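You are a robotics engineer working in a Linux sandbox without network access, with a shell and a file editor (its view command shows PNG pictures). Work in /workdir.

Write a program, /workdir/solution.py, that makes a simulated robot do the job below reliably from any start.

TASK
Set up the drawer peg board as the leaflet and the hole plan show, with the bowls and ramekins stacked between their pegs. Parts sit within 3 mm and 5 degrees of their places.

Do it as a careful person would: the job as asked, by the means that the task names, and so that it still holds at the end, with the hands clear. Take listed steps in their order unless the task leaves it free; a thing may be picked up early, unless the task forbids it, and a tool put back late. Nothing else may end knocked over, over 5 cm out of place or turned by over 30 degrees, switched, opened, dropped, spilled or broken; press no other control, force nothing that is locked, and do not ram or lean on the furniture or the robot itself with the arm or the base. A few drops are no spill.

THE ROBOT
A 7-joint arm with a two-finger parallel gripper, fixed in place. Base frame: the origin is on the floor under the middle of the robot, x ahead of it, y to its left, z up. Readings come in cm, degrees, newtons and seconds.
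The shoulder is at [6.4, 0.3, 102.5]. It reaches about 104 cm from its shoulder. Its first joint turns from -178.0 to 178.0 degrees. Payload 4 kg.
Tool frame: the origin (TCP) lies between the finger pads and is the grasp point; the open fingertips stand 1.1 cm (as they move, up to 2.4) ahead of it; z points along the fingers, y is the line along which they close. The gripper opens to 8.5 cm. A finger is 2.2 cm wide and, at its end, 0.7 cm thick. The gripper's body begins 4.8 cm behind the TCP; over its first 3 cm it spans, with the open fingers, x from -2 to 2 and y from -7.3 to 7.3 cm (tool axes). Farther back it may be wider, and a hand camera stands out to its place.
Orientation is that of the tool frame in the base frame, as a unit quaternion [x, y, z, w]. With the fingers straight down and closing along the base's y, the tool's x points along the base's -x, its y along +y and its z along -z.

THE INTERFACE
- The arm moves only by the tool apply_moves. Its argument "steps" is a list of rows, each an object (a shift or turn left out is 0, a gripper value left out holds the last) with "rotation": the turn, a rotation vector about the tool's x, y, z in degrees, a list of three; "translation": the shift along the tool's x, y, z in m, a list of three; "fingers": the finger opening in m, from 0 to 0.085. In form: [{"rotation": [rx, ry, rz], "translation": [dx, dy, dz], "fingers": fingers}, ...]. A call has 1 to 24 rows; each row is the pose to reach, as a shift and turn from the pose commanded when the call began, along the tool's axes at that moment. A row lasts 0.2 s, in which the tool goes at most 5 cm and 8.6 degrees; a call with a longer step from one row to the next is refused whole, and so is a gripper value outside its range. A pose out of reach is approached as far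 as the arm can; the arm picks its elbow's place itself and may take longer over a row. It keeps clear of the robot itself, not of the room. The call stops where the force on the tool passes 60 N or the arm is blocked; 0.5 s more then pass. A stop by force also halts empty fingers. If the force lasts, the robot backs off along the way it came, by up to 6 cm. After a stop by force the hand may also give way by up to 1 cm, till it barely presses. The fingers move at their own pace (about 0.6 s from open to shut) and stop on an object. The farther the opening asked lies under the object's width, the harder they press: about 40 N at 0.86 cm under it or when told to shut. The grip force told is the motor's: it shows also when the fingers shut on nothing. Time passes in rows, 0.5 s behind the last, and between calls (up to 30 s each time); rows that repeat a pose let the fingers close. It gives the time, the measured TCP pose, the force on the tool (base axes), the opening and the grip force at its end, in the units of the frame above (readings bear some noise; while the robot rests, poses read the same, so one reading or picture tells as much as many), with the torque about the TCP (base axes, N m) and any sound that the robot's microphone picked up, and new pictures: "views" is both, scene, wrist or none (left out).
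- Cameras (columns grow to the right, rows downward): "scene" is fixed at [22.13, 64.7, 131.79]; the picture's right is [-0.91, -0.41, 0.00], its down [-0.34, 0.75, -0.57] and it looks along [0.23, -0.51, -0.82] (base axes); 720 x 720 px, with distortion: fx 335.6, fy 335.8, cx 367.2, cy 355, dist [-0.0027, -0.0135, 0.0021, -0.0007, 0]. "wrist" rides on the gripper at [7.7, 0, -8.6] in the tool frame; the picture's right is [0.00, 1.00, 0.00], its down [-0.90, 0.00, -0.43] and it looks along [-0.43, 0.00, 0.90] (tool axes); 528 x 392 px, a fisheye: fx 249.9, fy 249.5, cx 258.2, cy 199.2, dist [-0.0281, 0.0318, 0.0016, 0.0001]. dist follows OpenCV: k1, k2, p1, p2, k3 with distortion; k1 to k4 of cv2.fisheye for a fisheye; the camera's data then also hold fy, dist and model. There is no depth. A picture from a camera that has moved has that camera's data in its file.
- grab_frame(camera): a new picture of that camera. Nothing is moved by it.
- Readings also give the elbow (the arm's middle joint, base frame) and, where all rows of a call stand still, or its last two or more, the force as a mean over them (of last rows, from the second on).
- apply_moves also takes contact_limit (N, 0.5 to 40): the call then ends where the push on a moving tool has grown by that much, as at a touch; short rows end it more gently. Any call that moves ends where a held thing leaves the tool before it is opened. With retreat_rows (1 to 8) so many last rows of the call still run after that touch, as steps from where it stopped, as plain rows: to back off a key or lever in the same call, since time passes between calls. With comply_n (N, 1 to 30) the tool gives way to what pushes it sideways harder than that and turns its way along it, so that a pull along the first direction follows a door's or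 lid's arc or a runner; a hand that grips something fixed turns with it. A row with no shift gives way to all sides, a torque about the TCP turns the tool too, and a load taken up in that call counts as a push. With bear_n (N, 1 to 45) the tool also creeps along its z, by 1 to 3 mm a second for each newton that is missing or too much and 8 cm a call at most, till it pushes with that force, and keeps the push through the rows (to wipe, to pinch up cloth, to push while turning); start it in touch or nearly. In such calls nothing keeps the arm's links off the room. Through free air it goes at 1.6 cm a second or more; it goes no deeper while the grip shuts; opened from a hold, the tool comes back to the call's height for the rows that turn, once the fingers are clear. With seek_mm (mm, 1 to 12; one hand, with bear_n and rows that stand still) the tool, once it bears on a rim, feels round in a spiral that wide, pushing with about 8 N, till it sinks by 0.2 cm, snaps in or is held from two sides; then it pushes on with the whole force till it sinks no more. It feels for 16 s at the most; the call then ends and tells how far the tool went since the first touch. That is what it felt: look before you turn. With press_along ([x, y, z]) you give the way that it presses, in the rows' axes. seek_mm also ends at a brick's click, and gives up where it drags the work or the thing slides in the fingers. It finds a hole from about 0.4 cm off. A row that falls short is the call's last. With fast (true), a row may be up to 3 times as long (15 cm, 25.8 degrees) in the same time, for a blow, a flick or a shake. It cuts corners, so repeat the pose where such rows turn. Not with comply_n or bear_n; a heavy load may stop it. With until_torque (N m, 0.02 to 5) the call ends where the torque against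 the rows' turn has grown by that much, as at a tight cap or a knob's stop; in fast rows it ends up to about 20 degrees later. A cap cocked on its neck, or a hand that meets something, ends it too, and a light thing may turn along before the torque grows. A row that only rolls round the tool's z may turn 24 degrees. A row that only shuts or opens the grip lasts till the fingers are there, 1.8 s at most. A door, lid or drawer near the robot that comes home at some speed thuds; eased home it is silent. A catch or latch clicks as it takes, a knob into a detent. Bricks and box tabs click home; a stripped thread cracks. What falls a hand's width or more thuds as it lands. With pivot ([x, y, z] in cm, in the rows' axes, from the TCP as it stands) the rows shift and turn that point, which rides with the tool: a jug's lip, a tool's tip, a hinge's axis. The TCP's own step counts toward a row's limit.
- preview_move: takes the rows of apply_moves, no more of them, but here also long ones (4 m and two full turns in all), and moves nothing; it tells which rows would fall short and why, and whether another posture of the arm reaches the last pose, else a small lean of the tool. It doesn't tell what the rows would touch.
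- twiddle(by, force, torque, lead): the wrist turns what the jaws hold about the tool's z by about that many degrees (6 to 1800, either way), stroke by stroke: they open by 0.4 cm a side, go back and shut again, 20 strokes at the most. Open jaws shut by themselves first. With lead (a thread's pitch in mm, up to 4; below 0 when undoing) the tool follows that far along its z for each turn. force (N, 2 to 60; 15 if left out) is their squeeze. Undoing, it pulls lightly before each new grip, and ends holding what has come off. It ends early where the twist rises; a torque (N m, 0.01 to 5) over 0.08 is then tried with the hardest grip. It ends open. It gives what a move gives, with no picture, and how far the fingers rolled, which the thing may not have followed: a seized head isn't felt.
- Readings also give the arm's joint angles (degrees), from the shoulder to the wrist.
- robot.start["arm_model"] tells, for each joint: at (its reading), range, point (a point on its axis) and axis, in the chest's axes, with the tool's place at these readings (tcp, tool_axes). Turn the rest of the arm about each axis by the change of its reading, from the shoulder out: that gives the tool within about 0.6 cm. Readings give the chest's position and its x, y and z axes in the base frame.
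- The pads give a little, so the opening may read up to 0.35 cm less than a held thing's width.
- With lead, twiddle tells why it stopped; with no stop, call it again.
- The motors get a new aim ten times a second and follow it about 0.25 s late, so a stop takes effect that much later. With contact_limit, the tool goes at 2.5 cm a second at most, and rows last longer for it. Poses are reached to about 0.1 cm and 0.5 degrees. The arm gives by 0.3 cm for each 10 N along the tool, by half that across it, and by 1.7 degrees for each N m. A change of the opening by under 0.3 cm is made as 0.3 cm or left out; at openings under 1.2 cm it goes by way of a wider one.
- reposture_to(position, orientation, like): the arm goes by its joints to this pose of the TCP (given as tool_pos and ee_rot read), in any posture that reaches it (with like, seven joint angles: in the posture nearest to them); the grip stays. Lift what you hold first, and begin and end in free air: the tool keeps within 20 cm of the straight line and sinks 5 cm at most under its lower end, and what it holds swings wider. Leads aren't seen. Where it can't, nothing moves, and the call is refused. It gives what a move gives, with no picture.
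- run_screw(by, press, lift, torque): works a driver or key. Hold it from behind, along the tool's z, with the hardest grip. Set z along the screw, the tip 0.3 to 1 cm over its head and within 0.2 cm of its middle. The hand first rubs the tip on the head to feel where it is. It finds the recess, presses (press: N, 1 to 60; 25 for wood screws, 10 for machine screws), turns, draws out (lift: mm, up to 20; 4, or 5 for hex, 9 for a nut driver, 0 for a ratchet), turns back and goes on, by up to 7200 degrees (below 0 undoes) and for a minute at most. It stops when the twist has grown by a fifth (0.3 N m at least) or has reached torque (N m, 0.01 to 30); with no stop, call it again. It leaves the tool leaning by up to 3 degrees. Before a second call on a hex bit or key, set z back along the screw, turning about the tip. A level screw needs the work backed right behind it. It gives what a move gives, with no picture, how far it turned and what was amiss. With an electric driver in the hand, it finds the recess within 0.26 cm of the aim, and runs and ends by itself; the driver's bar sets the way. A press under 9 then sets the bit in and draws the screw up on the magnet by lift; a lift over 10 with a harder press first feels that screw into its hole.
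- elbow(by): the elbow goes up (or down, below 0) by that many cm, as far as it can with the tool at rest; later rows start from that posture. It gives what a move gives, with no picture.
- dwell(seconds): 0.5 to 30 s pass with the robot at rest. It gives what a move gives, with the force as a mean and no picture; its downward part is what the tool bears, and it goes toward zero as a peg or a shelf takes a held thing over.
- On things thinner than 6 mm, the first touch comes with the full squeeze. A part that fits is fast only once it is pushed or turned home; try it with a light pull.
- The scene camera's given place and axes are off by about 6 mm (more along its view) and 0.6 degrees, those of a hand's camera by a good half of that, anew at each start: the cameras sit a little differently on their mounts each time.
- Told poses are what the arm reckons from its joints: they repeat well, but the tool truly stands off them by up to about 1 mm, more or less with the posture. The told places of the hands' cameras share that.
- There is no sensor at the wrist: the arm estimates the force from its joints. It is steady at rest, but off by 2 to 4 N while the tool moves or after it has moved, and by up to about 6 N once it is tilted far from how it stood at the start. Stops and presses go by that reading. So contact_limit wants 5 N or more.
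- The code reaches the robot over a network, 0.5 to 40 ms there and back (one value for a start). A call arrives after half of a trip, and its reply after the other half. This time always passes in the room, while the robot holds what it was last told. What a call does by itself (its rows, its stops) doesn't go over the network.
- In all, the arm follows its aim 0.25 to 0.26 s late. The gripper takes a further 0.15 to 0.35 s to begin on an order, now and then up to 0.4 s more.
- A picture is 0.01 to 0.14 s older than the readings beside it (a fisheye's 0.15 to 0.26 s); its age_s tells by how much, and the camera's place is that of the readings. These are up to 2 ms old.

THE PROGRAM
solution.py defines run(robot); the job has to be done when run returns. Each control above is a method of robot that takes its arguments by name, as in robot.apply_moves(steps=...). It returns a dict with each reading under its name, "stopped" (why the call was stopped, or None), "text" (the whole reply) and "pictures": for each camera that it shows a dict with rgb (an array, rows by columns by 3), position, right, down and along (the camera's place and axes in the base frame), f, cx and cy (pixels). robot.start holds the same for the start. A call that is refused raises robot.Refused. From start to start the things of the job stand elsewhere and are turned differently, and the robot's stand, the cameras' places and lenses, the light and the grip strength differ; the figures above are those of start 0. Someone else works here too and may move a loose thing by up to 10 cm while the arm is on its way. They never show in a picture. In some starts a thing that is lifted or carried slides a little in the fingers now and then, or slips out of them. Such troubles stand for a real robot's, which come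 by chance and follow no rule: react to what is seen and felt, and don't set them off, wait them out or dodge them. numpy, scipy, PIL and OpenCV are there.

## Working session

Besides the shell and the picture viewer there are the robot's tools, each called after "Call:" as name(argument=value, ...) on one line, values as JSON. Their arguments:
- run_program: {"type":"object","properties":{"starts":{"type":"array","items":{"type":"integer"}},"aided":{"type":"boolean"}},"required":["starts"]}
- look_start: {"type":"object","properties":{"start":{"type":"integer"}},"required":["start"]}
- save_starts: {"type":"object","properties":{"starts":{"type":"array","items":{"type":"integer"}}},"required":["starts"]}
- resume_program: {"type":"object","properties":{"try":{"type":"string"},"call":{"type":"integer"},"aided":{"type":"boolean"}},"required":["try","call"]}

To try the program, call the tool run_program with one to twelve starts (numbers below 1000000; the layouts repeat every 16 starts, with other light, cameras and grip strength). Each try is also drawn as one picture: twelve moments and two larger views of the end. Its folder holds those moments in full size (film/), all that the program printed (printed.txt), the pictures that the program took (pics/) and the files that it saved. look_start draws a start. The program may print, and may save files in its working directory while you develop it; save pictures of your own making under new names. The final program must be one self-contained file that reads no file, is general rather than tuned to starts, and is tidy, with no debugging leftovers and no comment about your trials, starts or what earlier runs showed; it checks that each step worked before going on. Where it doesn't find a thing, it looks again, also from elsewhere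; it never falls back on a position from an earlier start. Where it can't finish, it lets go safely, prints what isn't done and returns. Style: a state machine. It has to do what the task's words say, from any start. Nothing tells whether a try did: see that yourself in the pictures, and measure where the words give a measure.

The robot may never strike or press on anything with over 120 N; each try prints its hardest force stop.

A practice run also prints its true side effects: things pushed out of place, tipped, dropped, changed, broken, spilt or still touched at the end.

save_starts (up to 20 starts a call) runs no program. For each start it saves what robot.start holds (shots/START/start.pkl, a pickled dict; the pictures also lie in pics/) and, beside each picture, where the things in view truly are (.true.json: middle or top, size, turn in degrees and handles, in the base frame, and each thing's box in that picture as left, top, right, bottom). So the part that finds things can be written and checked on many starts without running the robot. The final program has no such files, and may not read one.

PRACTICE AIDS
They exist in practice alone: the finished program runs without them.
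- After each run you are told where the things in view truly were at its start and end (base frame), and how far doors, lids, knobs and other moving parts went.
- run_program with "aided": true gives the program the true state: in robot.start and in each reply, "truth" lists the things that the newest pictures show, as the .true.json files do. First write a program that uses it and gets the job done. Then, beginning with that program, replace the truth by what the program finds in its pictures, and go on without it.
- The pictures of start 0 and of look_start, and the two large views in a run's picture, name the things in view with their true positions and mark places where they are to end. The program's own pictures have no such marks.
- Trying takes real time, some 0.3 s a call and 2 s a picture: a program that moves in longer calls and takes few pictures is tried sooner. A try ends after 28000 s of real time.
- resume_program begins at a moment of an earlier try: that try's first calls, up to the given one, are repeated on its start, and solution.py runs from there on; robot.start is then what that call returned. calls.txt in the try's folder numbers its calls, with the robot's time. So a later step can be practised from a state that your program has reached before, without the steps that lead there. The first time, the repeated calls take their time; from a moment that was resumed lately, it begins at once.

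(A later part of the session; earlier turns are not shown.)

```bash
cd /workdir && cat src/70_plan.py src/60_room.py
```

```text
class Stance(NamedTuple):
    """Where the hand takes or leaves a part, its opening there, and the way along which it comes and goes empty."""
    position: np.ndarray
    axes: np.ndarray
    opening: float
    way: np.ndarray
    cost: float = 0.0


BOWLS = BLUE, TEAL
PINCH_DEPTH = 0.9
SLIDE_ROOM = {PEG: PIN + 1.5, BLUE: 1.0, TEAL: 1.0, RAMEKIN: 1.0}
LET_GO = {PEG: 3.0, BLUE: 1.4, TEAL: 1.4, RAMEKIN: 6.3}


def pinch_point(bowl, side):
    """Where the middle between two fingers lies that pinch the rim on this side."""
    return bowl.top + unit(side - (side @ bowl.up) * bowl.up) * (bowl.kind.radius - 0.27)


def pinch_depth(bowl):
    """How far the fingertips reach past the rim of a held bowl, given in the tool's frame."""
    return fingertip_reach(0.5) - pinch_point(bowl, -bowl.top * [0, 1, 0])[2]


def centred(part):
    """A part, in the tool's frame, as the shutting fingers move it to their middle."""
    if part.kind in BOWLS:
        return Part(part.kind, part.top - [0, pinch_point(part, -part.top * [0, 1, 0])[1], 0], part.up)
    return Part(part.kind, part.top * [1, 0, 1], unit(part.up * [1, 0, 1]))


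def bowl_grasps(bowl, outward, nested):
    """Pinches of the rim, with the fingers along the wall; shallow and narrow ones for a bowl that sits in another."""
    tilt = righting(UP, bowl.up)
    depth, opening = (0.6, 1.3) if nested else (PINCH_DEPTH, 2.6)
    for swing in range(-120, 121, 15):
        for side in (1, -1):
            axes = tilt @ hand_axes(outward + swing + 90 * side, 0, side * WALL_SLOPE)
            lip = pinch_point(bowl, -tilt @ turn("z", outward + swing)[:, 0])
            position = lip + (depth - fingertip_reach(0.5)) * axes[:, 2]
            yield Stance(position, axes, opening, axes[:, 2], abs(swing) / 30 + 0.7 * (side < 0))


def upright_grasps(part, outward, facings):
    """Grips across the top of a standing peg or ramekin."""
    tilt = righting(UP, part.up)
    for pitch in range(0, 41, 5):
        for facing in facings:
            axes = tilt @ hand_axes(facing, pitch)
            if part.kind is PEG:
                position, opening = part.top - 0.8 * part.up, 3.4
            else:
                position, opening = part.top - 0.9 * part.up - 1.3 * axes[:, 2], 7.0
            yield Stance(position, axes, opening, -part.up, pitch / 5 + abs(wrap(facing - outward)) / 60)


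def lying_grasps(peg, swings, pitches, rolls, alongs, liked, openings=(3.4, 2.7)):
    """Grips across a lying peg, so far `along` it from its top. Those nearest the `liked` pitch cost least."""
    for swing, pitch, roll, along, opening in product(swings, pitches, rolls, alongs, openings):
        level = hand_axes(heading(-peg.up) + swing, pitch)
        axes = spin(np.radians(roll) * peg.up) @ level
        sine, cosine = np.sin(np.radians(pitch)), np.cos(np.radians(pitch))
        x = -0.6 * np.clip(pitch / 30, -1, 1)
        on_pad = np.array([x, 0.0, fingertip_reach(2.0) - (0.75 - 0.03 * abs(roll) - (1.1 - abs(x)) * abs(sine)) / cosine])
        cost = abs(pitch - liked) / 15 + abs(roll) / 6 + abs(along - 4) / 2 + 3.4 - opening
        yield Stance(peg.top - along * peg.up - axes @ on_pad, axes, opening, -UP, cost)


class Planner:
    """Chooses poses and paths that the arm reaches and that keep the hand clear of everything."""

    def __init__(self, arm, room, camera):
        self.arm, self.room, self.camera = arm, room, camera
        self.failed = []

    def hand(self, opening):
        return hand_points(round(opening, 1), tuple(self.camera))

    def rated(self, stance, ignored, least, spare):
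        """The stance with the cost of its tightness and awkwardness added, or None if it will not do.

        It needs a gap of `least` to all things and some reach left; with `spare`, a little more of each.
        """
        above = stance.position - 3 * stance.way
        above = np.array([*above[:2], max(above[2], stance.position[2] + 10)])
        joints = self.arm.joints_for(stance.position, stance.axes, 2.0 + spare)
        if joints is None or self.arm.joints_for(above, stance.axes, 2.0 + spare) is None:
            return None
        hand = self.hand(stance.opening) @ stance.axes.T
        stops = [stance.position - back * stance.way for back in (0, 1.5, 3)] + [stance.position + 2 * UP, (above + stance.position) / 2]
        swept = np.concatenate([hand + stop for stop in stops])
        gap = self.room.clearance(swept, ignored)
        if gap < least + 0.15 * spare:
            return None
        tightness = 5 * max(0.0, 0.9 - gap) + 0.5 * max(0.0, 5.0 - self.room.clutter_gap(swept))
        repeats = sum(2 * (angle_between(stance.axes, other.axes) < 12) + 3 * (stance.axes[:, 1] @ other.axes[:, 1]) ** 2
                      for other in self.failed if np.linalg.norm(stance.position - other.position) < 2.5)
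        awkwardness = abs(joints[6]) / 150 + abs(joints[4]) / 60 + max(0.0, 12 - joints[5] * np.cos(np.radians(joints[4]))) / 4
        return stance._replace(cost=stance.cost + awkwardness + tightness + repeats)

    def ranked(self, stances, ignored, least, spare=False):
        rated = (self.rated(stance, ignored, least, spare) for stance in stances)
        return sorted((stance for stance in rated if stance), key=lambda stance: stance.cost)

    def grasps(self, part, direct=True):
        room, outward = self.room, self.arm.azimuth(part.top)
        below = [other for other in room.parts() if other.kind is part.kind and flat_distance(other.top, part.top) < 1.5
                 and 0 < part.top[2] - other.top[2] < 1.6 * part.kind.step]
        if part.kind in BOWLS:
            return self.ranked(bowl_grasps(part, outward, bool(below)), [part, *below], 0.15 if below else 0.3)
        if part.kind is PEG and part.lean > 45 and direct:
            return self.ranked(lying_grasps(part, [0], range(35, 61, 5), [0], [1.6], 55), [part], 0.3)
        if part.kind is PEG and part.lean > 45:
            plain = lying_grasps(part, (0, 180), range(-15, 46, 15), [0], np.linspace(1.2, 6.8, 5), 0)
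            tight = lying_grasps(part, (0, 180), range(-30, 61, 10), (0, -12, 12), np.linspace(0.1, 7.9, 13), 0, [2.7])
            return self.ranked(plain, [part], 0.3) or self.ranked(tight, [part], 0.1)
        if part.kind is RAMEKIN and flat_distance(part.top, room.dish_at(RAMEKIN, 0).top) < 1.0:
            return self.ranked(upright_grasps(part, outward, room.board.yaw + np.arange(45, 360, 90)), [part, *below], -0.4)
        return self.ranked(upright_grasps(part, outward, outward + np.arange(-120, 121, 30)), [part, *below], 0.3)

    def nudge(self, dish, place, beyond):
        """A stance astride the rim, from which one pad can push a dish toward its place, and that push; or None."""
        room, off, opening, gap = self.room, (dish.top - place.top) * [1, 1, 0], 2.4, 0.35
        level_axis = turn("z", self.arm.azimuth(dish.top))[:, 1]
        stances = []
        for angle, facing, slant in product(room.board.yaw + np.arange(0, 360, 7.5), (90, -90), (0, 10, 20)):
            side = turn("z", angle)[:, 0]
            if side @ unit(off) > 0.7:
                axes = spin(-np.radians(slant) * level_axis) @ hand_axes(angle + facing)
                pad = np.array([0, np.sign(facing) * opening / 2, fingertip_reach(opening) - 0.5])
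                stances.append(Stance(dish.top + (dish.kind.radius + gap) * side - axes @ pad, axes, opening, -UP,
                                      12 * (1 - side @ unit(off)) + slant / 5))
        stack = [room.dish_at(dish.kind, level) for level in range(room.stacked[dish.kind])]
        for stance in self.ranked(stances, stack, -0.2 if dish.kind is RAMEKIN else 0.3):
            side = unit(stance.axes[:, 1] * [1, 1, 0]) * np.sign(stance.axes[:, 1] @ off)
            return stance, -(gap + off @ side + beyond) * side
        return None

    def stance_for(self, held, goal, axes):
        """The stance, turned as little as can be from `axes`, that puts the held part on its goal."""
        axes = righting(axes @ held.up, goal.up) @ axes
        way = axes[:, 2] if held.kind in BOWLS else -UP
        return Stance(goal.top - axes @ held.top, axes, LET_GO[held.kind], way)

    def placing(self, held, goal, axes, origin=None):
        """The best stance for putting a held part on its goal, or None. Planned ahead, the part is still at `origin`."""
        if goal.lean > 45:
            options = [turn("z", heading(goal.up) - heading(axes @ held.up)) @ axes]
        else:
            axes = self.stance_for(held, goal, axes).axes
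            square = self.room.board.yaw - heading(axes[:, 1])
            options = [turn("z", square + angle) @ axes for angle in range(0, 360, 15)]
        below = [self.room.dish_at(held.kind, level) for level in range(self.room.stacked.get(held.kind, 0))]
        stances = self.ranked((self.stance_for(held, goal, option) for option in options), below + [origin] * bool(origin),
                              -0.4 if held.kind is RAMEKIN else 0.05, bool(origin))
        return stances[0] if stances else None

    def direct(self, part, goal):
        """The best grasp by which the part can go straight to its goal, or None."""
        hopeless = set()
        for grasp in self.grasps(part):
            held = part.within(grasp.position, grasp.axes)
            key = tuple(np.round(held.up, 2) + 0.0)
            if key not in hopeless and self.placing(held, goal, grasp.axes, part):
                return grasp
            hopeless.add(key)
        return None

    def rests(self, kind, lying):
        """Ways in which a part of this kind could rest somewhere else for a while."""
        for spot in self.room.free_spots(3.0 if lying else kind.radius + 1.0)[:40]:
            for swing in (0, -40, 40, -80, 80, -130, 130, 180) if lying else (0,):
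                up = -turn("z", self.arm.azimuth(spot) + swing)[:, 0] if lying else UP
                rest = Part(kind, spot + (kind.radius * UP + kind.height / 2 * up if lying else kind.height * UP), up)
                if not lying or all(slab.distance(rest.surface()).min() > -0.1 for slab in self.room.slabs()):
                    yield rest

    def relay(self, held, axes, goal, origin=None):
        """A rest for a held part from which it can easily go straight to its goal (if it has one), or None."""
        lying, options = held.kind is PEG, []
        for rest in self.rests(held.kind, lying):
            if goal and not lying and flat_distance(rest.top, self.arm.shoulder) > 68:
                continue
            stance = self.room.clearance(rest.surface() + UP, [origin] * bool(origin)) > 1.0 and self.placing(held, rest, axes, origin)
            grasp = stance and (self.direct(rest, goal) if goal else stance)
            if grasp:
                options.append((stance.cost + grasp.cost + 0.1 * len(options), rest))
            if len(options) == (1 if origin else 8):
                break
        return min(options, key=lambda option: option[0])[1] if options else None

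    def path(self, position, axes, held):
        """Poses that lead to this one: straight if that is clear, else over the top of everything."""
        arm, room = self.arm, self.room
        cloud = self.hand(max(arm.fingers, arm.opening))
        if held:
            cloud = np.concatenate([cloud, held.surface(), [held.foot - SLIDE_ROOM[held.kind] * UP]])
        ends = [(arm.aim, arm.aim_axes), (position, axes)]
        twists = [wrap(heading((righting(a[:, 2], -UP) @ a)[:, 0]) - arm.azimuth(p)) for p, a in ends]
        level = room.ceiling() + 1.2 - min((cloud @ a.T)[:, 2].min() for _, a in ends)
        needed = min(1.0, *(room.clearance(p + cloud @ a.T) - 0.2 for p, a in ends))
        options = [[ends[1]]] if abs(twists[1] - twists[0]) < 100 and flat_distance(arm.aim, position) < 30 else []
        for rise, pull in ((0, 0), (2, 8), (6, 16)):
            first, last = (np.array([*p[:2], max(p[2], level + rise)]) for p, _ in ends)
            middle = (first + last) / 2
            outward = unit((middle - arm.shoulder) * [1, 1, 0])
            middle += outward * (max(flat_distance(middle, arm.shoulder) - pull, 36.0) - flat_distance(middle, arm.shoulder))
            slant = righting(-UP, unit(arm.aim_axes[:, 2] + axes[:, 2]))
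            turning = [(middle, slant @ hand_axes(arm.azimuth(middle) + np.mean(twists)))]
            plain = pull == 0 and abs(twists[1] - twists[0]) < 100 and flat_distance((first + last) / 2, arm.shoulder) > 30
            options.append([(first, arm.aim_axes), *([] if plain else turning), (last, axes), ends[1]])
        best = None
        for path in options:
            poses = between([ends[0], *path], 2.5)
            gap = min(room.clearance(p + cloud @ a.T) for p, a in poses)
            if gap >= needed and all(arm.joints_for(p, a, 1.0) is not None for p, a in path[1:]):
                return path
            if len(path) > 1 and (best is None or gap > best[0] + 0.3):
                best = gap, path
        return best[1]

    def hover(self, stance, held=None):
        """The position above a stance at which the hand and its load are clear of everything."""
        cloud = self.hand(stance.opening) if held is None else np.concatenate([self.hand(stance.opening), held.surface()])
        depth = -(cloud @ stance.axes.T)[:, 2].min() + (SLIDE_ROOM[held.kind] if held else 0.0)
        above = stance.position - (0 if held else 3) * stance.way
        return np.array([*above[:2], max(above[2], self.room.ceiling() + 1.3 + depth)])

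    def vantage(self, point, pitch, aside=0.0):
        """A pose with the camera at this point, or as near to it as the arm gets."""
        axes = hand_axes(self.arm.azimuth(point), pitch)
        outward = turn("z", self.arm.azimuth(point))[:, 0]
        position = point - axes @ self.camera
        for shift in sorted(range(-40, 21, 2), key=abs):
            pose = position + shift * outward, axes
            if (self.arm.joints_for(*pose, 4.0) is not None and self.room.clearance(pose[0] + self.hand(WIDE) @ axes.T) > 2.0
                    and flat_distance(pose[0] - self.arm.hand_length * axes[:, 2], self.arm.shoulder) > 23):
                return pose[0] + aside * axes[:, 1], axes
        raise Halted("no vantage point")


PEG_HOLES = "A1 C1 A4 C4 C5 C7 E5 E7 A8 B7 B9 C8".split()
STACKS = {BLUE: (2, (-10.0, -4.0)), TEAL: (3, (4.0, 4.0)), RAMEKIN: (3, (12.0, -4.0))}
BOARD_THICKNESS = 1.5


class Slab(NamedTuple):
    """A flat block on the table, by the middle of its top."""
    centre: np.ndarray
    axes: np.ndarray
    half_size: tuple

    def beside(self, points):
        """How far the points are outside its plan; below zero inside."""
        return (np.abs((points - self.centre) @ self.axes[:, :2]) - self.half_size).max(-1)

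    def distance(self, points):
        return np.maximum(self.beside(points), points[..., 2] - self.centre[2])


class Room:
    """What is known of the table: the board, the parts on it and beside it, the rack, and all else."""

    def __init__(self, board):
        self.board = board
        self.seated = set()
        self.stacked = dict.fromkeys(STACKS, 0)
        self.loose = []
        self.rack = None
        self.clutter = None
        self.on_table = np.zeros((0, 2))
        self.backdrop = []

    @property
    def table(self):
        return self.board.centre[2] - BOARD_THICKNESS

    def plate(self):
        return Slab(self.board.point([0, -0.25, 0]), self.board.axes, (18.5, 10.75))

    def slabs(self):
        return [self.plate()] + ([self.rack] if self.rack else [])

    def on_board(self, part):
        return self.plate().beside(part.middle) < 0

    def peg_at(self, hole):
        return Part(PEG, self.board.hole(hole) + PEG.height * UP)

    def dish_at(self, kind, level):
        return Part(kind, self.board.point([*STACKS[kind][1], kind.height + level * kind.step]))

    def parts(self):
        return ([self.peg_at(hole) for hole in self.seated] + self.loose
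                + [self.dish_at(kind, level) for kind, count in self.stacked.items() for level in range(count)])

    def ceiling(self):
        """The height above which the way is free."""
        return max([self.board.centre[2] + PEG.height] + [part.surface()[:, 2].max() for part in self.parts()])

    def missing(self):
        """What is still to do, in the leaflet's order: the kind, and its hole or its level in the stack."""
        return ([(PEG, hole) for hole in PEG_HOLES if hole not in self.seated]
                + [(kind, level) for kind, (count, _) in STACKS.items() for level in range(self.stacked[kind], count)])

    def place_of(self, kind, slot):
        return self.peg_at(slot) if kind is PEG else self.dish_at(kind, slot)

    def clutter_gap(self, points):
        """The least gap between these points and the things that are no part of the job, up to 6 cm."""
        return 6.0 if self.clutter is None else min(6.0, self.clutter.query(points, distance_upper_bound=6)[0].min())

    def clearance(self, points, ignored=()):
        """The least gap between these points and anything known; flat ground counts as a little farther."""
        points = points[points[:, 2] < self.table + 30]
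        if not len(points):
            return 9.0
        gaps = [points[:, 2].min() - self.table + 0.5] + [slab.distance(points).min() + 0.5 for slab in self.slabs()]
        gaps.append(self.clutter_gap(points) - 1.0)
        low = points[points[:, 2] < self.board.centre[2] + 13]
        for part in self.parts() if len(low) else ():
            near = low[np.abs(low[:, :2] - part.middle[:2]).max(1) < 9]
            if len(near) and not any(part is other or np.allclose(part.top, other.top) for other in ignored):
                gaps.append(part.distance(near).min())
        return float(min(gaps))

    def note_rack(self, pegs):
        tops = np.array([peg.top for peg in pegs])
        axes = turn("z", heading(np.linalg.svd(tops - tops.mean(0))[2][0]))
        along = (tops - tops.mean(0)) @ axes[:, 0]
        centre = tops.mean(0) + axes[:, 0] * (along.max() + along.min()) / 2 - PEG.height * UP
        self.rack = Slab(centre, axes, (np.ptp(along) / 2 + 2.5, 2.2))

    def note_clutter(self, points):
        """Keeps those raised points that belong to no known part, with all that lies below them."""
        for slab in self.slabs():
            points = points[slab.beside(points) > 2.0]
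        for part in self.parts():
            margin = np.where(points[:, 2] < self.table + 5.0, 2.5, 1.0)
            points = points[np.hypot(*(points - part.middle)[:, :2].T) > part.kind.radius + margin]
        points = points[cKDTree(points).query_ball_point(points, 2.5, return_length=True) >= 3]
        columns = np.concatenate([points - drop * UP for drop in (0, 2, 4, 6)])
        self.clutter = cKDTree(columns[columns[:, 2] > self.table + 0.5]) if len(points) else None

    def free_spots(self, radius):
        """Spots on the table or the board with bare ground this far round them, the roomiest first."""
        outline_points = [slab.centre + slab.axes @ [a * slab.half_size[0], b * slab.half_size[1], 0]
                          for slab in self.slabs() for a in (-1, 1) for b in (-1, 1)]
        known = Delaunay(np.concatenate([self.on_table, np.array(outline_points)[:, :2]]))
        spots = plane_points(self.board.centre, self.board.axes, (45, 30), 0.4).reshape(-1, 3)
        spots = spots[known.find_simplex(spots[:, :2]) >= 0]
        plate = self.plate().beside(spots)
        spots[plate > 0, 2] = self.table
        room = [np.abs(plate)] + [slab.beside(spots) for slab in self.slabs()[1:]]
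        room += [part.distance(spots * [1, 1, 0] + part.top[2] * UP) for part in self.parts()]
        if self.clutter is not None:
            room.append(self.clutter.query(spots + 2 * UP)[0] - 2.0)
        room = np.min(room, axis=0)
        order = np.argsort(-room)
        return spots[order][room[order] > radius]
```

```bash
cd /workdir && cat src/50_arm.py src/30_colour.py src/45_stereo.py src/25_hand.py
```

```text
class Halted(Exception):
    """A move ended before its goal."""


class Arm:
    """Moves the arm by poses in the base frame, and keeps its commanded and its measured pose."""

    def __init__(self, robot):
        self.robot = robot
        model = robot.start["arm_model"]
        points = np.array(model["point"], float)
        self.shoulder = points[1] + robot.start["chest position"]
        self.upper_arm, self.forearm = np.linalg.norm(points[[3, 5]] - points[[1, 3]], axis=1)
        self.hand_length = np.linalg.norm(points[5] - model["tcp"])
        self.note(robot.start)
        self.aim, self.aim_axes = self.position, self.axes
        self.fingers = min(self.opening, WIDE)

    def note(self, reply):
        self.reply = reply
        self.position = np.array(reply["tool_pos"], float)
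        self.axes = Rotation.from_quat(reply["ee_rot"]).as_matrix()
        self.opening = float(reply["opening"])

    def azimuth(self, point):
        return heading(point - self.shoulder)

    def joints_for(self, position, axes, slack=2.5):
        """Joint angles for a pose with the elbow straight up, or None where the arm cannot well take it."""
        wrist = position - self.hand_length * axes[:, 2] - self.shoulder
        span, a, b = np.linalg.norm(wrist), self.upper_arm, self.forearm
        if not 0.39 * (a + b) < span < a + b - slack or np.hypot(*wrist[:2]) < 18:
            return None
        bend = np.degrees(np.arccos((span ** 2 - a * a - b * b) / (2 * a * b)))
        tilt = np.degrees(np.arccos(wrist[2] / span) - np.arccos((span ** 2 + a * a - b * b) / (2 * a * span)))
        hand = (turn("z", heading(wrist)) @ turn("y", tilt + bend)).T @ axes @ turn("z", 180)
        swing = (heading(hand[:, 2]) + 90) % 180 - 90 if hand[2, 2] < 0.98 else 0.0
        hand = turn("z", -swing) @ hand
        nod = np.degrees(np.arctan2(hand[0, 2], hand[2, 2]))
        roll = -heading((turn("y", -nod) @ hand)[:, 0])
        if abs(nod) > 110 or abs(roll) > 160:
            return None
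        return np.array([heading(wrist), tilt, 0.0, bend, -swing, nod, roll])

    def elbow_offset(self):
        """How far the elbow has wandered sideways."""
        outward = turn("z", self.azimuth(self.position - self.hand_length * self.axes[:, 2]))
        return abs((self.reply["elbow"] - self.shoulder) @ outward[:, 1])

    def flipped(self):
        """Whether the wrist has turned over, as it may when it passes through straight."""
        return abs(self.reply["joint angles"][4]) > 110

    def rows(self, poses):
        return [{"translation": ((position - self.aim) @ self.aim_axes / 100).tolist(),
                 "rotation": Rotation.from_matrix(self.aim_axes.T @ axes).as_rotvec(degrees=True).tolist(),
                 "fingers": self.fingers / 100} for position, axes in poses]

    def can_follow(self, path):
        return "fall short" not in self.robot.preview_move(steps=self.rows(path))["text"]

    def send(self, poses, **options):
        self.note(self.robot.apply_moves(steps=self.rows(poses), **options))
        self.aim, self.aim_axes = poses[-1]
        return self.reply["stopped"]

    def halt(self, why):
        self.aim, self.aim_axes = self.position, self.axes
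        raise Halted(why)

    def go(self, *path, step=4.0, picture=False):
        """Moves through poses (position, axes), easing in and out of each; may end with a sharp picture.

        Swinging a slanted hand makes the elbow wander, so the move goes in stretches and the elbow is raised between.
        """
        poses = between([(self.aim, self.aim_axes), *path], step)
        poses += poses[-1:] * (3 if picture else 0)
        while poses:
            if self.elbow_offset() > (9 if abs(self.reply["joint angles"][5]) > 20 else 25):
                self.note(self.robot.elbow(by=30))
            swing = np.degrees(np.cumsum(np.linalg.norm(np.diff([self.aim_axes[:, 2]] + [a[:, 2] for _, a in poses], axis=0), axis=1)))
            count = min(24, len(poses) if swing[-1] < 36 else int(np.searchsorted(swing, 26)))
            stretch, poses = poses[:count], poses[count:]
            stopped = self.send(stretch, **{"views": "wrist"} if picture and not poses else {})
            if stopped or np.linalg.norm(self.position - self.aim) > 1.2 or angle_between(self.axes, self.aim_axes) > 4:
                self.halt(stopped or "the arm fell short")
        self.aim = self.aim + 0.2 * (self.position - self.aim)

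    def shift(self, by, **options):
        self.go((self.aim + by, self.aim_axes), **options)

    def feel(self, by, limit, step=0.5):
        """Moves slowly in a straight line, up to a touch of `limit` newtons; tells whether there was one."""
        start, way, force = self.aim, unit(by), np.array(self.reply["wrist_force"])
        count = min(23, int(np.linalg.norm(by) / step) + 1)
        poses = [(start + by * (k + 1) / count, self.aim_axes) for k in range(count)]
        stopped = self.send(poses + poses[-1:], contact_limit=limit)
        if stopped and "now the measured" in stopped:
            self.halt(stopped)
        if stopped:
            self.aim = start + way * ((self.position - start) @ way)
        return bool(stopped) or (force - self.reply["wrist_force"]) @ way > 6.5

    def bring(self, point, target, limit, step=0.5):
        """Feels its way until a point that rides with the tool is at the target; tells of a touch."""
        return self.feel(target - (self.aim + self.position) / 2 - self.axes @ point, limit, step)

    def grip(self, opening):
        self.fingers = opening
        self.send([(self.aim, self.aim_axes)] * 2)

    def repose(self, position, axes):
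        """Goes to a pose by the joints, into the posture with the elbow straight up."""
        like = self.joints_for(position, axes, 0.5)
        if like is None:
            raise Halted("no posture for the pose")
        self.note(self.robot.reposture_to(position=position.tolist(), like=like.tolist(),
                                          orientation=Rotation.from_matrix(axes).as_quat().tolist()))
        self.aim, self.aim_axes = position, axes
        if self.reply["stopped"]:
            self.halt(self.reply["stopped"])

    def unflip(self):
        """Carries the slightly bent hand round the line of the forearm, until the wrist is the right way round."""
        wrist = self.aim - self.hand_length * self.aim_axes[:, 2]
        for _ in range(9):
            twist, forearm, pointing = self.reply["joint angles"][4], unit(wrist - self.reply["elbow"]), self.aim_axes[:, 2]
            if abs(twist) > 20:
                aside = unit(pointing - (pointing @ forearm) * forearm)
                wanted = spin(np.radians(np.clip(twist, -40, 40)) * forearm) @ (0.8 * forearm + 0.6 * aside)
                self.go((wrist + self.hand_length * wanted, righting(pointing, wanted) @ self.aim_axes))


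def table_grey(view, board):
    """The colour of the bare table round the board, which serves as this camera's neutral."""
    local = plane_points(np.array([0.0, -0.25, -1.5]), np.eye(3), (23.0, 15.0), 2).reshape(-1, 3)
    local = local[(np.abs(local[:, 0]) > 20.5) | (np.abs(local[:, 1]) > 13.0)]
    colours, seen = view.at(view.rgb, board.point(local))
    colours = colours[seen & (colours.min(1) > 30) & (colours.max(1) < 250)]
    tint = np.median(colours / colours[:, 1:2], axis=0)
    return tint / tint.mean()


def ramp(x, low, high):
    return np.clip((x - low) / (high - low), 0.0, 1.0)


def paint(view, grey):
    """Gives the view a soft mask and a strength image for each kind of part."""
    view.even = cv2.GaussianBlur(view.rgb, (0, 0), 0.6) / grey.astype(np.float32)
    r, g, b = cv2.split(view.even)
    soft = cv2.GaussianBlur(view.even, (0, 0), 0.7) + 4.0
    x, y = np.log(soft[..., 0] / soft[..., 1]), np.log(soft[..., 2] / soft[..., 1])
    lit = ramp(soft.max(2), 20, 32)
    view.mask = {
        "blue bowl": lit * ramp(y, 0.14, 0.26) * ramp(-x, 0.0, 0.08),
        "teal bowl": lit * ramp(-x, 0.14, 0.28) * ramp(y, -0.26, -0.16) * ramp(-y - 0.4 * x, -0.1, 0.0),
        "ramekin": lit * ramp(-y, 0.45, 0.62) * ramp(x, 0.03, 0.1) * ramp(-x - 0.12 * y, -0.36, -0.3),
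        "peg": ramp(soft.max(2), 11, 17) * ramp(x + 0.35 * y, 0.05, 0.11) * ramp(y, -0.68, -0.54) * ramp(-x, -0.62, -0.5),
    }
    view.tone = np.log(view.even + 12.0)
    view.strength = {"blue bowl": b - r, "teal bowl": g - r, "ramekin": g - 1.3 * b, "crest": r + g - 1.3 * b,
                     "peg": view.even}
    return view


def peak_place(response):
    """The exact place of the highest value in each row."""
    best = response[:, 1:-1].argmax(1) + 1
    rows = np.arange(len(response))
    left, top, right = (response[rows, best + k] for k in (-1, 0, 1))
    return best + np.clip(0.5 * (left - right) / np.minimum(left - 2 * top + right, -1e-6), -0.5, 0.5), top


def peaks(score, span, least):
    """Where an image is the highest within a square of this span, and above `least`."""
    return (score >= cv2.dilate(score, np.ones((span, span), np.uint8))) & (score > least)


def raised_points(left, right, table, lowest=2.0):
    """Points of whatever stands up from the table, from two views taken side by side at one height."""
    per_cm, spare, depth = 4, 8, 64
    base = right.place - left.place
    axes = turn("z", heading(base))
    middle = np.array([*left.place[:2], table]) + 20 * axes[:, 1]
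    points = plane_points(middle, axes, (70, 50), per_cm)
    images, sights = zip(*(view.at(cv2.cvtColor(view.rgb, cv2.COLOR_RGB2GRAY), points) for view in (left, right)))
    matcher = cv2.StereoSGBM_create(-spare, depth, 7, 400, 3000, disp12MaxDiff=1, uniquenessRatio=15,
                                    speckleWindowSize=150, speckleRange=1, mode=cv2.STEREO_SGBM_MODE_HH)
    shift = matcher.compute(*(image.astype(np.uint8) for image in images)) / 16.0
    rows, columns = np.indices(shift.shape)
    partner = rows, np.clip(columns - np.round(shift).astype(int), 0, columns.max())
    sights = [cv2.erode(sight.astype(np.uint8), np.ones((9, 9), np.uint8)) > 0 for sight in sights]
    a, b = (cv2.Sobel(image, -1, 1, 0) / 8 for image in (images[0], images[1][partner]))
    power = cv2.blur(a * a + b * b, (7, 7))
    sure = sights[0] & sights[1][partner] & (np.abs(a) > 3) & (2 * cv2.blur(a * b, (7, 7)) > 0.85 * power) & (shift > 0)
    part = shift[sure] / (shift[sure] + per_cm * np.linalg.norm(base))
    found = points[sure] + part[:, None] * (left.place - points[sure])
    _, cell, counts = np.unique(np.round(found / 1.5), axis=0, return_inverse=True, return_counts=True)
    found = (np.column_stack([np.bincount(cell.ravel(), found[:, k]) for k in range(3)]) / counts[:, None])[counts >= 6]
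    return found[found[:, 2] > table + lowest]


WIDE = 8.5


def fingertip_reach(opening):
    """How far the fingertips stand ahead of the TCP; they swing forward as they close."""
    return np.sqrt(5.75 ** 2 - (opening / 2 - 0.57) ** 2) - 3.3


def finger_parts(opening):
    """The fingers as prisms along the tool's x: (half width, corners in y and z)."""
    y, z = opening / 2, fingertip_reach(opening)
    driver = np.array([5.5, -6.35]) + opening / 8.5 * np.array([0.7, -2.35])
    one = [(1.1, [(y, z), (y + 0.8, z), (y + 0.8, z - 3.75), (y, z - 3.75)]),
           (1.4, [(y, z - 3.6), (y + 1.3, z - 3.3), (y + 3.1, z - 4.7), (y + 3.1, z - 5.7), (y + 0.2, z - 5.7)]),
           (1.95, [(y + 0.05, z - 3.9), (y + 1.2, z - 3.9), (2.0, -8.6), (0.6, -8.6)]),
           (1.4, [(y + 3.1, z - 4.7), driver + [1.0, 0.6], driver + [1.0, -0.7], (2.5, -9.9), (2.0, -8.6),
                  (y + 1.2, z - 3.9)])]
    return [(half, np.array(corners) * [side, 1]) for half, corners in one for side in (-1, 1)]


def prism_points(half, corners, spacing):
    """Points along all edges of a prism."""
    ring = np.concatenate([np.linspace(a, b, int(np.linalg.norm(b - a) / spacing) + 2)[:-1]
                           for a, b in zip(corners, np.roll(corners, -1, 0))])
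    return np.concatenate([np.column_stack([np.full(len(ring), x), ring]) for x in (-half, 0.0, half)])


def mask_hand(view, position, axes, opening):
    """Strikes the hand and the fisheye's black corners from the view's clear sight."""
    rows, columns = np.indices(view.clear.shape)
    view.clear = (np.hypot(columns - view.middle[0], rows - view.middle[1]) < 262).astype(np.uint8)
    hidden = np.zeros_like(view.clear)
    palm = (2.0, np.array([(-3.6, -5.9), (3.6, -5.9), (3.6, -9.5), (-3.6, -9.5)]))
    for half, corners in finger_parts(opening) + [palm]:
        pixels = view.project(position + prism_points(half, corners, 1.0) @ axes.T)
        cv2.fillConvexPoly(hidden, cv2.convexHull(np.round(pixels).astype(np.int32)), 1)
    view.clear[cv2.dilate(hidden, np.ones((3, 3), np.uint8)) > 0] = 0
    return view


@lru_cache(maxsize=None)
def hand_points(opening, camera):
    """Points all over the fingers, the hand and its camera, in the tool's frame."""
    def block(low, high):
        return np.stack(np.meshgrid(*np.linspace(low, high, 4).T), -1).reshape(-1, 3)

    fingers = [prism_points(half, corners, 0.8) for half, corners in finger_parts(opening)]
    body = [(3.75 if depth < 15 else 4.7) * circle(UP, 18) - depth * UP for depth in np.arange(7.0, 34.0, 2.0)]
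    fittings = [block(np.add(camera, [-1.7, -1.6, -2.4]), np.add(camera, [2.2, 1.6, 1.2])),
                block([3.5, -1.2, -12.0], [camera[0], 1.2, -9.5]), block([-5.6, -2.5, -13.0], [-3.0, 2.5, -8.8]),
                block([3.0, -4.5, -20.0], [8.0, 4.5, -15.0])]
    return np.concatenate(fingers + body + fittings)
```

```bash
cd /workdir && cat src/35_parts.py; sed -n 1,178p src/10_geometry.py
```

```text
class Kind(NamedTuple):
    """The shape of one kind of part. `height` runs from foot to rim; a stack grows by `step` a part."""
    name: str
    radius: float
    foot_radius: float
    height: float
    lip: float
    step: float = 0.0


PEG = Kind("peg", 0.98, 0.98, 8.0, 0.35)
BLUE = Kind("blue bowl", 5.89, 2.9, 5.0, 0.2, 1.1)
TEAL = Kind("teal bowl", 4.39, 2.2, 3.79, 0.2, 1.07)
RAMEKIN = Kind("ramekin", 2.76, 2.7, 3.2, 0.04, 2.62)
CREST_RADIUS = 2.54
PIN = 1.0
WALL_SLOPE = 32.8


class Part:
    """A peg or a dish, by the middle of its top and the way its top faces."""

    def __init__(self, kind, top, up=UP):
        self.kind, self.top, self.up = kind, np.array(top, float), np.array(up, float)
        self.shares = np.zeros((1, 1))

    @property
    def foot(self):
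        return self.top - self.kind.height * self.up

    @property
    def middle(self):
        return (self.top + self.foot) / 2

    @property
    def lean(self):
        return float(np.degrees(np.arccos(np.clip(self.up[2], -1, 1))))

    @property
    def share(self):
        """How much of the outline fitted, in the view where it fitted best."""
        return float(self.shares.mean(1).max())

    def inverted(self):
        return Part(self.kind, self.foot, -self.up)

    def within(self, position, axes):
        """The part in the frame of a tool at this pose."""
        return Part(self.kind, (self.top - position) @ axes, self.up @ axes)

    def carried(self, position, axes):
        """The part, given in the tool's frame, when the tool is at this pose."""
        return Part(self.kind, position + axes @ self.top, axes @ self.up)

    def distance(self, points):
        """How far these points are from the part, taken as solid."""
        kind = self.kind
        below = (self.top - points) @ self.up
        aside = np.linalg.norm(points - self.top + below[..., None] * self.up, axis=-1)
        flare = (kind.radius - kind.foot_radius) / kind.height
        wall = (aside - kind.radius + flare * np.clip(below, 0, kind.height)) / np.hypot(1, flare)
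        end = np.maximum(-below - (0.0 if kind is PEG else kind.lip), below - kind.height)
        return np.where((wall > 0) & (end > 0), np.hypot(wall, end), np.maximum(wall, end))

    def surface(self):
        """Points spread over the part's outside."""
        depths = np.linspace(0, 1, 7)[:, None, None]
        radii = self.kind.radius + depths * (self.kind.foot_radius - self.kind.radius)
        spokes = circle(self.up, 10 if self.kind is PEG else 30)
        return (self.top - depths * self.kind.height * self.up + radii * spokes).reshape(-1, 3)


def peg_outline(view, top, up):
    """Pixels on a peg's outline (foot, top, flanks) and the outward direction at each, for any number of pegs."""
    top, up = top[..., None, :], up[..., None, :]
    flank, arc = np.linspace(0.6, PEG.height - 0.3, 11), np.linspace(-1, 1, 22)
    end = np.repeat([-1.0, 1.0, 0.0], 22)[:, None]
    sweep = np.concatenate([arc, arc, np.repeat([-1.0, 1.0], 11)])[:, None]
    depth = np.concatenate([np.repeat([PEG.height, PEG.lip], 22), flank, flank])[:, None]
    fillet = PEG.lip * (end > 0)
    radial = view.place - top - dot(view.place - top, up) * up
    graze = np.arccos(np.minimum(PEG.radius / np.linalg.norm(radial, axis=-1, keepdims=True), 1.0))
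    beyond = end * (dot(view.place - top, up) + depth)
    angle = np.where(beyond > 0, np.pi - (np.pi - graze) * sweep, graze * sweep)
    spoke = np.cos(angle) * unit(radial) + np.sin(angle) * np.cross(up, unit(radial))
    core = top - depth * up + (PEG.radius - fillet) * spoke
    ahead = dot(view.place - core, spoke)
    tangent = np.arccos(fillet / np.maximum(np.hypot(ahead, beyond), 0.5))
    slope = np.abs(end) * (np.arctan2(beyond, ahead) + np.where(beyond > 0, -tangent, tangent))
    normal = np.cos(slope) * spoke + end * np.sin(slope) * up
    pixels = view.project(core + fillet * normal)
    return pixels, unit(view.project(core + (fillet + 0.05) * normal) - pixels)


def rim_outline(view, part):
    """Pixels on the outer edge of a dish's rim, and the outward direction at each."""
    kind, spokes = part.kind, circle(part.up, 90)
    core = part.top + (kind.radius - kind.lip) * spokes
    normal = unit(np.cross(np.cross(part.up, spokes), core - view.place))
    normal *= np.sign(dot(normal, spokes))
    edge = core + kind.lip * normal
    pixels = view.project(edge)
    return pixels, unit(view.project(edge + 0.05 * normal) - pixels)


def wall_in_sight(view, dish):
    """How squarely the outer wall below each point of a dish's rim faces the camera; below zero it is hidden."""
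    spokes, slope = circle(dish.up, 90), np.radians(0.0 if dish.kind is RAMEKIN else WALL_SLOPE)
    return dot(np.cos(slope) * spokes - np.sin(slope) * dish.up, unit(view.place - dish.top - dish.kind.radius * spokes))[:, 0]


def outline(view, part):
    return peg_outline(view, part.top, part.up) if part.kind is PEG else rim_outline(view, part)


def peg_clearness(view, top, up):
    """How clearly the outline shows, from 0 to 1, for each of many supposed pegs."""
    pixels, outward = peg_outline(view, top, up)
    inside, seen = view.at_pixels(view.tone, pixels - 1.5 * outward)
    outside, also_seen = view.at_pixels(view.tone, pixels + 1.5 * outward)
    seen = (seen & also_seen).reshape(*seen.shape[:-1], 3, -1)
    step = np.tanh(np.abs(outside - inside).mean(-1) / 0.2).reshape(seen.shape)
    return ((step * seen).sum(-1) / np.maximum(seen.sum(-1), 8)).mean(-1)


def outline_edges(view, part, search):
    """The best edge within `search` cm of each outline point: pixel, outward direction, weight, and if in sight.

    Where a dish's outer wall shows, the rim has no clean edge: a bowl's wall mirrors the ground, and is left out;
    on a ramekin the bright crest of the rim serves instead.
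    """
    pixels, outward = outline(view, part)
    per_cm = 3 * view.focal[0] / np.linalg.norm((part.middle if part.kind is PEG else part.top) - view.place)
    reach, band = int(max(5, search * per_cm)), int(max(6, 0.33 * per_cm))
    line = pixels[:, None] + outward[:, None] * (np.arange(-reach - band, reach + band + 1) / 3)[:, None]

    def shifted(values, by):
        return values[:, band + by:band + by + 2 * reach + 1]

    mask, seen = view.at_pixels(view.mask[part.kind.name], line)
    seen = shifted(seen, -3) & shifted(seen, 3)
    strength, _ = view.at_pixels(view.strength[part.kind.name], line)
    if part.kind is PEG:
        response = np.linalg.norm(shifted(strength, -3) - shifted(strength, 3), axis=2) / 3
    else:
        response = (shifted(strength, -2) - shifted(strength, 2)) * shifted(mask, -5) * (1.2 - shifted(mask, 5))
    if part.kind is RAMEKIN:
        line = line + (view.project(part.top + CREST_RADIUS * circle(part.up, 90)) - pixels)[:, None]
        glow, mask = (view.at_pixels(image, line)[0] for image in (view.strength["crest"], view.mask[RAMEKIN.name]))
        crest = shifted(cv2.blur(glow, (band // 2 * 2 - 1, 1)), 0) - np.maximum(shifted(glow, -band), shifted(glow, band))
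        response = np.where(wall_in_sight(view, part)[:, None] > 0.0, shifted(mask, 0) * crest / 2, response)
    elif part.kind is not PEG:
        seen &= wall_in_sight(view, part)[:, None] < -0.25
    place, height = peak_place(response * seen)
    inner = (place > 1.1) & (place < 2 * reach - 1.1)
    return pixels + outward * ((place - reach) / 3)[:, None], outward, inner * ramp(height, 2.0, 8.0), seen[:, reach]


def fit_part(views, part, spread, axes=np.eye(3), pivot=None, search=None):
    """Fits a part's outline in these views.

    `spread` tells how far it may have moved: three shifts along `axes` and three turns about them at `pivot`.
    """
    spread = np.array(spread, float)
    free = np.flatnonzero(spread)
    pivot = part.middle if pivot is None else pivot
    search = search or (0.3 if part.kind is PEG else 1.0)

    def moved(x):
        change = np.zeros(6)
        change[free] = x * spread[free]
        rotation = spin(axes @ np.radians(change[3:]))
        return Part(part.kind, pivot + rotation @ (part.top - pivot) + axes @ change[:3], rotation @ part.up)

    def gaps(x):
        guess = moved(x)
        return np.array([dot(outline(view, guess)[0] - e[0], e[1])[:, 0] for view, e in zip(views, edges)])

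    def misfit(x):
        scaled = gaps(x) / softness
        return np.append(weights * softness * np.sign(scaled) * np.sqrt(np.log1p(scaled ** 2)), 0.5 * x)

    x = np.zeros(len(free))
    for narrowing, softness in ((1.0, 2.0), (0.5, 0.8), (0.25, 0.5)):
        edges = [outline_edges(view, moved(x), search * narrowing) for view in views]
        weights = np.array([e[2] for e in edges])
        x = least_squares(misfit, x, max_nfev=25).x
    fitted = moved(x)
    sections = (len(views), 3 if part.kind is PEG else 1, -1)
    seen = np.array([e[3] for e in edges]).reshape(sections)
    fits = ((np.abs(gaps(x)) < (1.0 if part.kind is PEG else 1.4)) & (weights > 0.25)).reshape(sections) & seen
    fitted.shares = fits.sum(2) / np.maximum(seen.sum(2), 0.4 * seen.shape[2])
    return fitted
from collections import Counter
from copy import copy
from enum import Enum, auto
from functools import lru_cache
from itertools import product
from typing import NamedTuple

import cv2
import numpy as np
from scipy.optimize import least_squares
from scipy.spatial import Delaunay, cKDTree
from scipy.spatial.transform import Rotation

UP = np.array([0.0, 0.0, 1.0])
PITCH = 4.0
HOLE_RADIUS = 0.43
GRID = np.array([[PITCH * (c - 4), PITCH * (r - 2), 0.0] for r in range(5) for c in range(9)])
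DOTS = GRID + 0.06 * UP


def turn(axis, degrees):
    return spin(np.radians(degrees) * np.eye(3)["xyz".index(axis)])


def spin(rotation_vector):
    return cv2.Rodrigues(np.asarray(rotation_vector, float))[0]


def unit(v):
    return v / np.linalg.norm(v, axis=-1, keepdims=True)


def dot(a, b):
    return (a * b).sum(-1, keepdims=True)


def circle(normal, count):
    """Unit vectors all round, square to the normal."""
    a = unit(np.cross(normal, [0.6, 0.8, 0.0] if abs(normal[2]) > 0.3 else UP))
    angle = np.arange(count) * 2 * np.pi / count
    return np.outer(np.cos(angle), a) + np.outer(np.sin(angle), np.cross(normal, a))


def wrap(degrees):
    return (degrees + 180.0) % 360.0 - 180.0


def heading(v):
    return float(np.degrees(np.arctan2(v[1], v[0])))


def flat_distance(a, b):
    return float(np.hypot(a[0] - b[0], a[1] - b[1]))


def angle_between(a, b):
    return float(np.degrees(np.arccos(np.clip((np.trace(a.T @ b) - 1) / 2, -1, 1))))


def righting(direction, wanted):
    """The smallest turn that brings one direction onto another."""
    axis = np.cross(direction, wanted)
    size = np.linalg.norm(axis)
    return spin(axis / max(size, 1e-9) * np.arctan2(size, direction @ wanted))


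def between(path, step):
    """Poses at most `step` cm and 7.5 degrees apart along a path of poses, slowing down at each of them."""
    poses = []
    for (position, axes), (goal, goal_axes) in zip(path, path[1:]):
        swing = Rotation.from_matrix(axes.T @ goal_axes).as_rotvec()
        count = int(max(np.linalg.norm(goal - position) / step, np.degrees(np.linalg.norm(swing)) / 7.5) + 0.999)
        pace = np.array([0.5, *np.ones(count - 1), 0.5, 0.0] if count > 1 else [1.0, 0.0])
        poses += [(position + part * (goal - position), axes @ spin(part * swing)) for part in np.cumsum(pace) / pace.sum()]
    return poses


def hand_axes(facing, pitch=0.0, roll=0.0):
    """Tool axes with the fingers down and the camera on the side of the compass angle `facing`.

    A pitch swings the fingertips toward the camera's side, a roll toward the tool's +y.
    """
    return turn("z", facing) @ np.diag([1.0, -1.0, -1.0]) @ turn("y", pitch) @ turn("x", -roll)


class View:
    """A picture with its camera; `mount` corrects the told place (turn and shift in camera axes)."""

    def __init__(self, picture, mount=np.zeros(6)):
        self.picture = picture
        self.rgb = np.asarray(picture["rgb"], np.float32)
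        u, _, vt = np.linalg.svd(np.array([picture["right"], picture["down"], picture["along"]], float).T)
        self.told_axes = u @ vt
        self.told_place = np.array(picture["position"], float)
        self.focal = np.array([picture["f"], picture.get("fy", picture["f"])], float)
        self.middle = np.array([picture["cx"], picture["cy"]], float)
        self.dist = np.zeros(5)
        told = np.asarray(picture.get("dist", []), float)
        self.dist[:len(told)] = told
        self.fisheye = picture.get("model") == "fisheye"
        self.clear = np.ones(self.rgb.shape[:2], np.uint8)
        self.set_mount(mount)

    def set_mount(self, mount):
        self.axes = self.told_axes @ spin(mount[:3])
        self.place = self.told_place + self.told_axes @ mount[3:]

    def project(self, points):
        c = (np.asarray(points, float) - self.place) @ self.axes
        k = self.dist
        if self.fisheye:
            r = np.maximum(np.hypot(c[..., 0], c[..., 1]), 1e-9)
            t = np.minimum(np.arctan2(r, c[..., 2]), 1.6)
            t2 = t * t
            plane = c[..., :2] * (t * (1 + t2 * (k[0] + t2 * (k[1] + t2 * (k[2] + t2 * k[3])))) / r)[..., None]
        else:
            plane = c[..., :2] / np.maximum(c[..., 2:], 1e-3)
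            x, y = plane[..., 0], plane[..., 1]
            r2 = np.minimum(x * x + y * y, 3.0)
            gain = 1 + r2 * (k[0] + r2 * (k[1] + r2 * k[4]))
            x, y = np.clip(x, -3, 3), np.clip(y, -3, 3)
            plane = np.stack([x * gain + 2 * k[2] * x * y + k[3] * (r2 + 2 * x * x),
                              y * gain + 2 * k[3] * x * y + k[2] * (r2 + 2 * y * y)], -1)
        return plane * self.focal + self.middle

    def at_pixels(self, image, pixels):
        """Values of an image of this view at these pixels, and which of them are in clear sight."""
        shape = pixels.shape[:-1]
        grid = np.clip(pixels, -9, 9999).astype(np.float32).reshape(-1, shape[-1], 2)
        values = cv2.remap(image, grid, None, cv2.INTER_LINEAR, borderMode=cv2.BORDER_REPLICATE)
        seen = cv2.remap(self.clear, grid, None, cv2.INTER_NEAREST) > 0
        return values.reshape(shape + image.shape[2:]), seen.reshape(shape)

    def at(self, image, points):
        return self.at_pixels(image, self.project(points))


class Board:
    """The peg board: the top of its middle hole, and the heading from column 1 to column 9."""

    def __init__(self, centre, yaw):
        self.centre = np.array(centre, float)
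        self.yaw = float(yaw)
        self.axes = turn("z", yaw)

    def point(self, local):
        return self.centre + np.asarray(local, float) @ self.axes.T

    def local(self, points):
        return (np.asarray(points, float) - self.centre) @ self.axes

    def hole(self, name):
        return self.point(GRID[9 * "ABCDE".index(name[0]) + int(name[1]) - 1])


def plane_points(centre, axes, half_size, per_cm):
    """A raster of points on a level plane."""
    u, v = (np.arange(-int(h * per_cm), int(h * per_cm) + 1) / per_cm for h in half_size)
    return centre + u[None, :, None] * axes[:, 0] + v[:, None, None] * axes[:, 1]


def measure_holes(view, board):
    """Indices and exact pixels of those holes that show cleanly near where `board` puts them."""
    patch = plane_points(np.zeros(3), np.eye(3), (0.9, 0.9), 15)
    reach = np.hypot(patch[..., 0], patch[..., 1])
    ring = (reach > 0.66) & (reach < 0.86)
    spots = board.point(DOTS)
    red = np.ascontiguousarray(view.rgb[..., 0])
    for window in (0.9, 0.75, 0.65, 0.65):
        values, seen = view.at(red, spots[:, None, None] + patch)
        wood = np.maximum(np.median(values[:, ring], axis=1), 1.0)[:, None, None]
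        dark = np.clip((0.85 * wood - values) / (0.55 * wood), 0, 1) * (reach < window)
        area = dark.sum((1, 2))
        spots = spots + (dark[..., None] * patch).sum((1, 2)) / np.maximum(area, 1e-6)[:, None]
    radius = np.sqrt(area / np.pi) / 15
    clean = (values[:, ring] < 0.62 * wood[:, 0]).mean(1) < 0.03
    good = seen.all((1, 2)) & clean & (wood[:, 0, 0] > 45) & (0.5 * HOLE_RADIUS < radius) & (radius < 1.25 * HOLE_RADIUS)
    return np.flatnonzero(good), view.project(spots[good])
```

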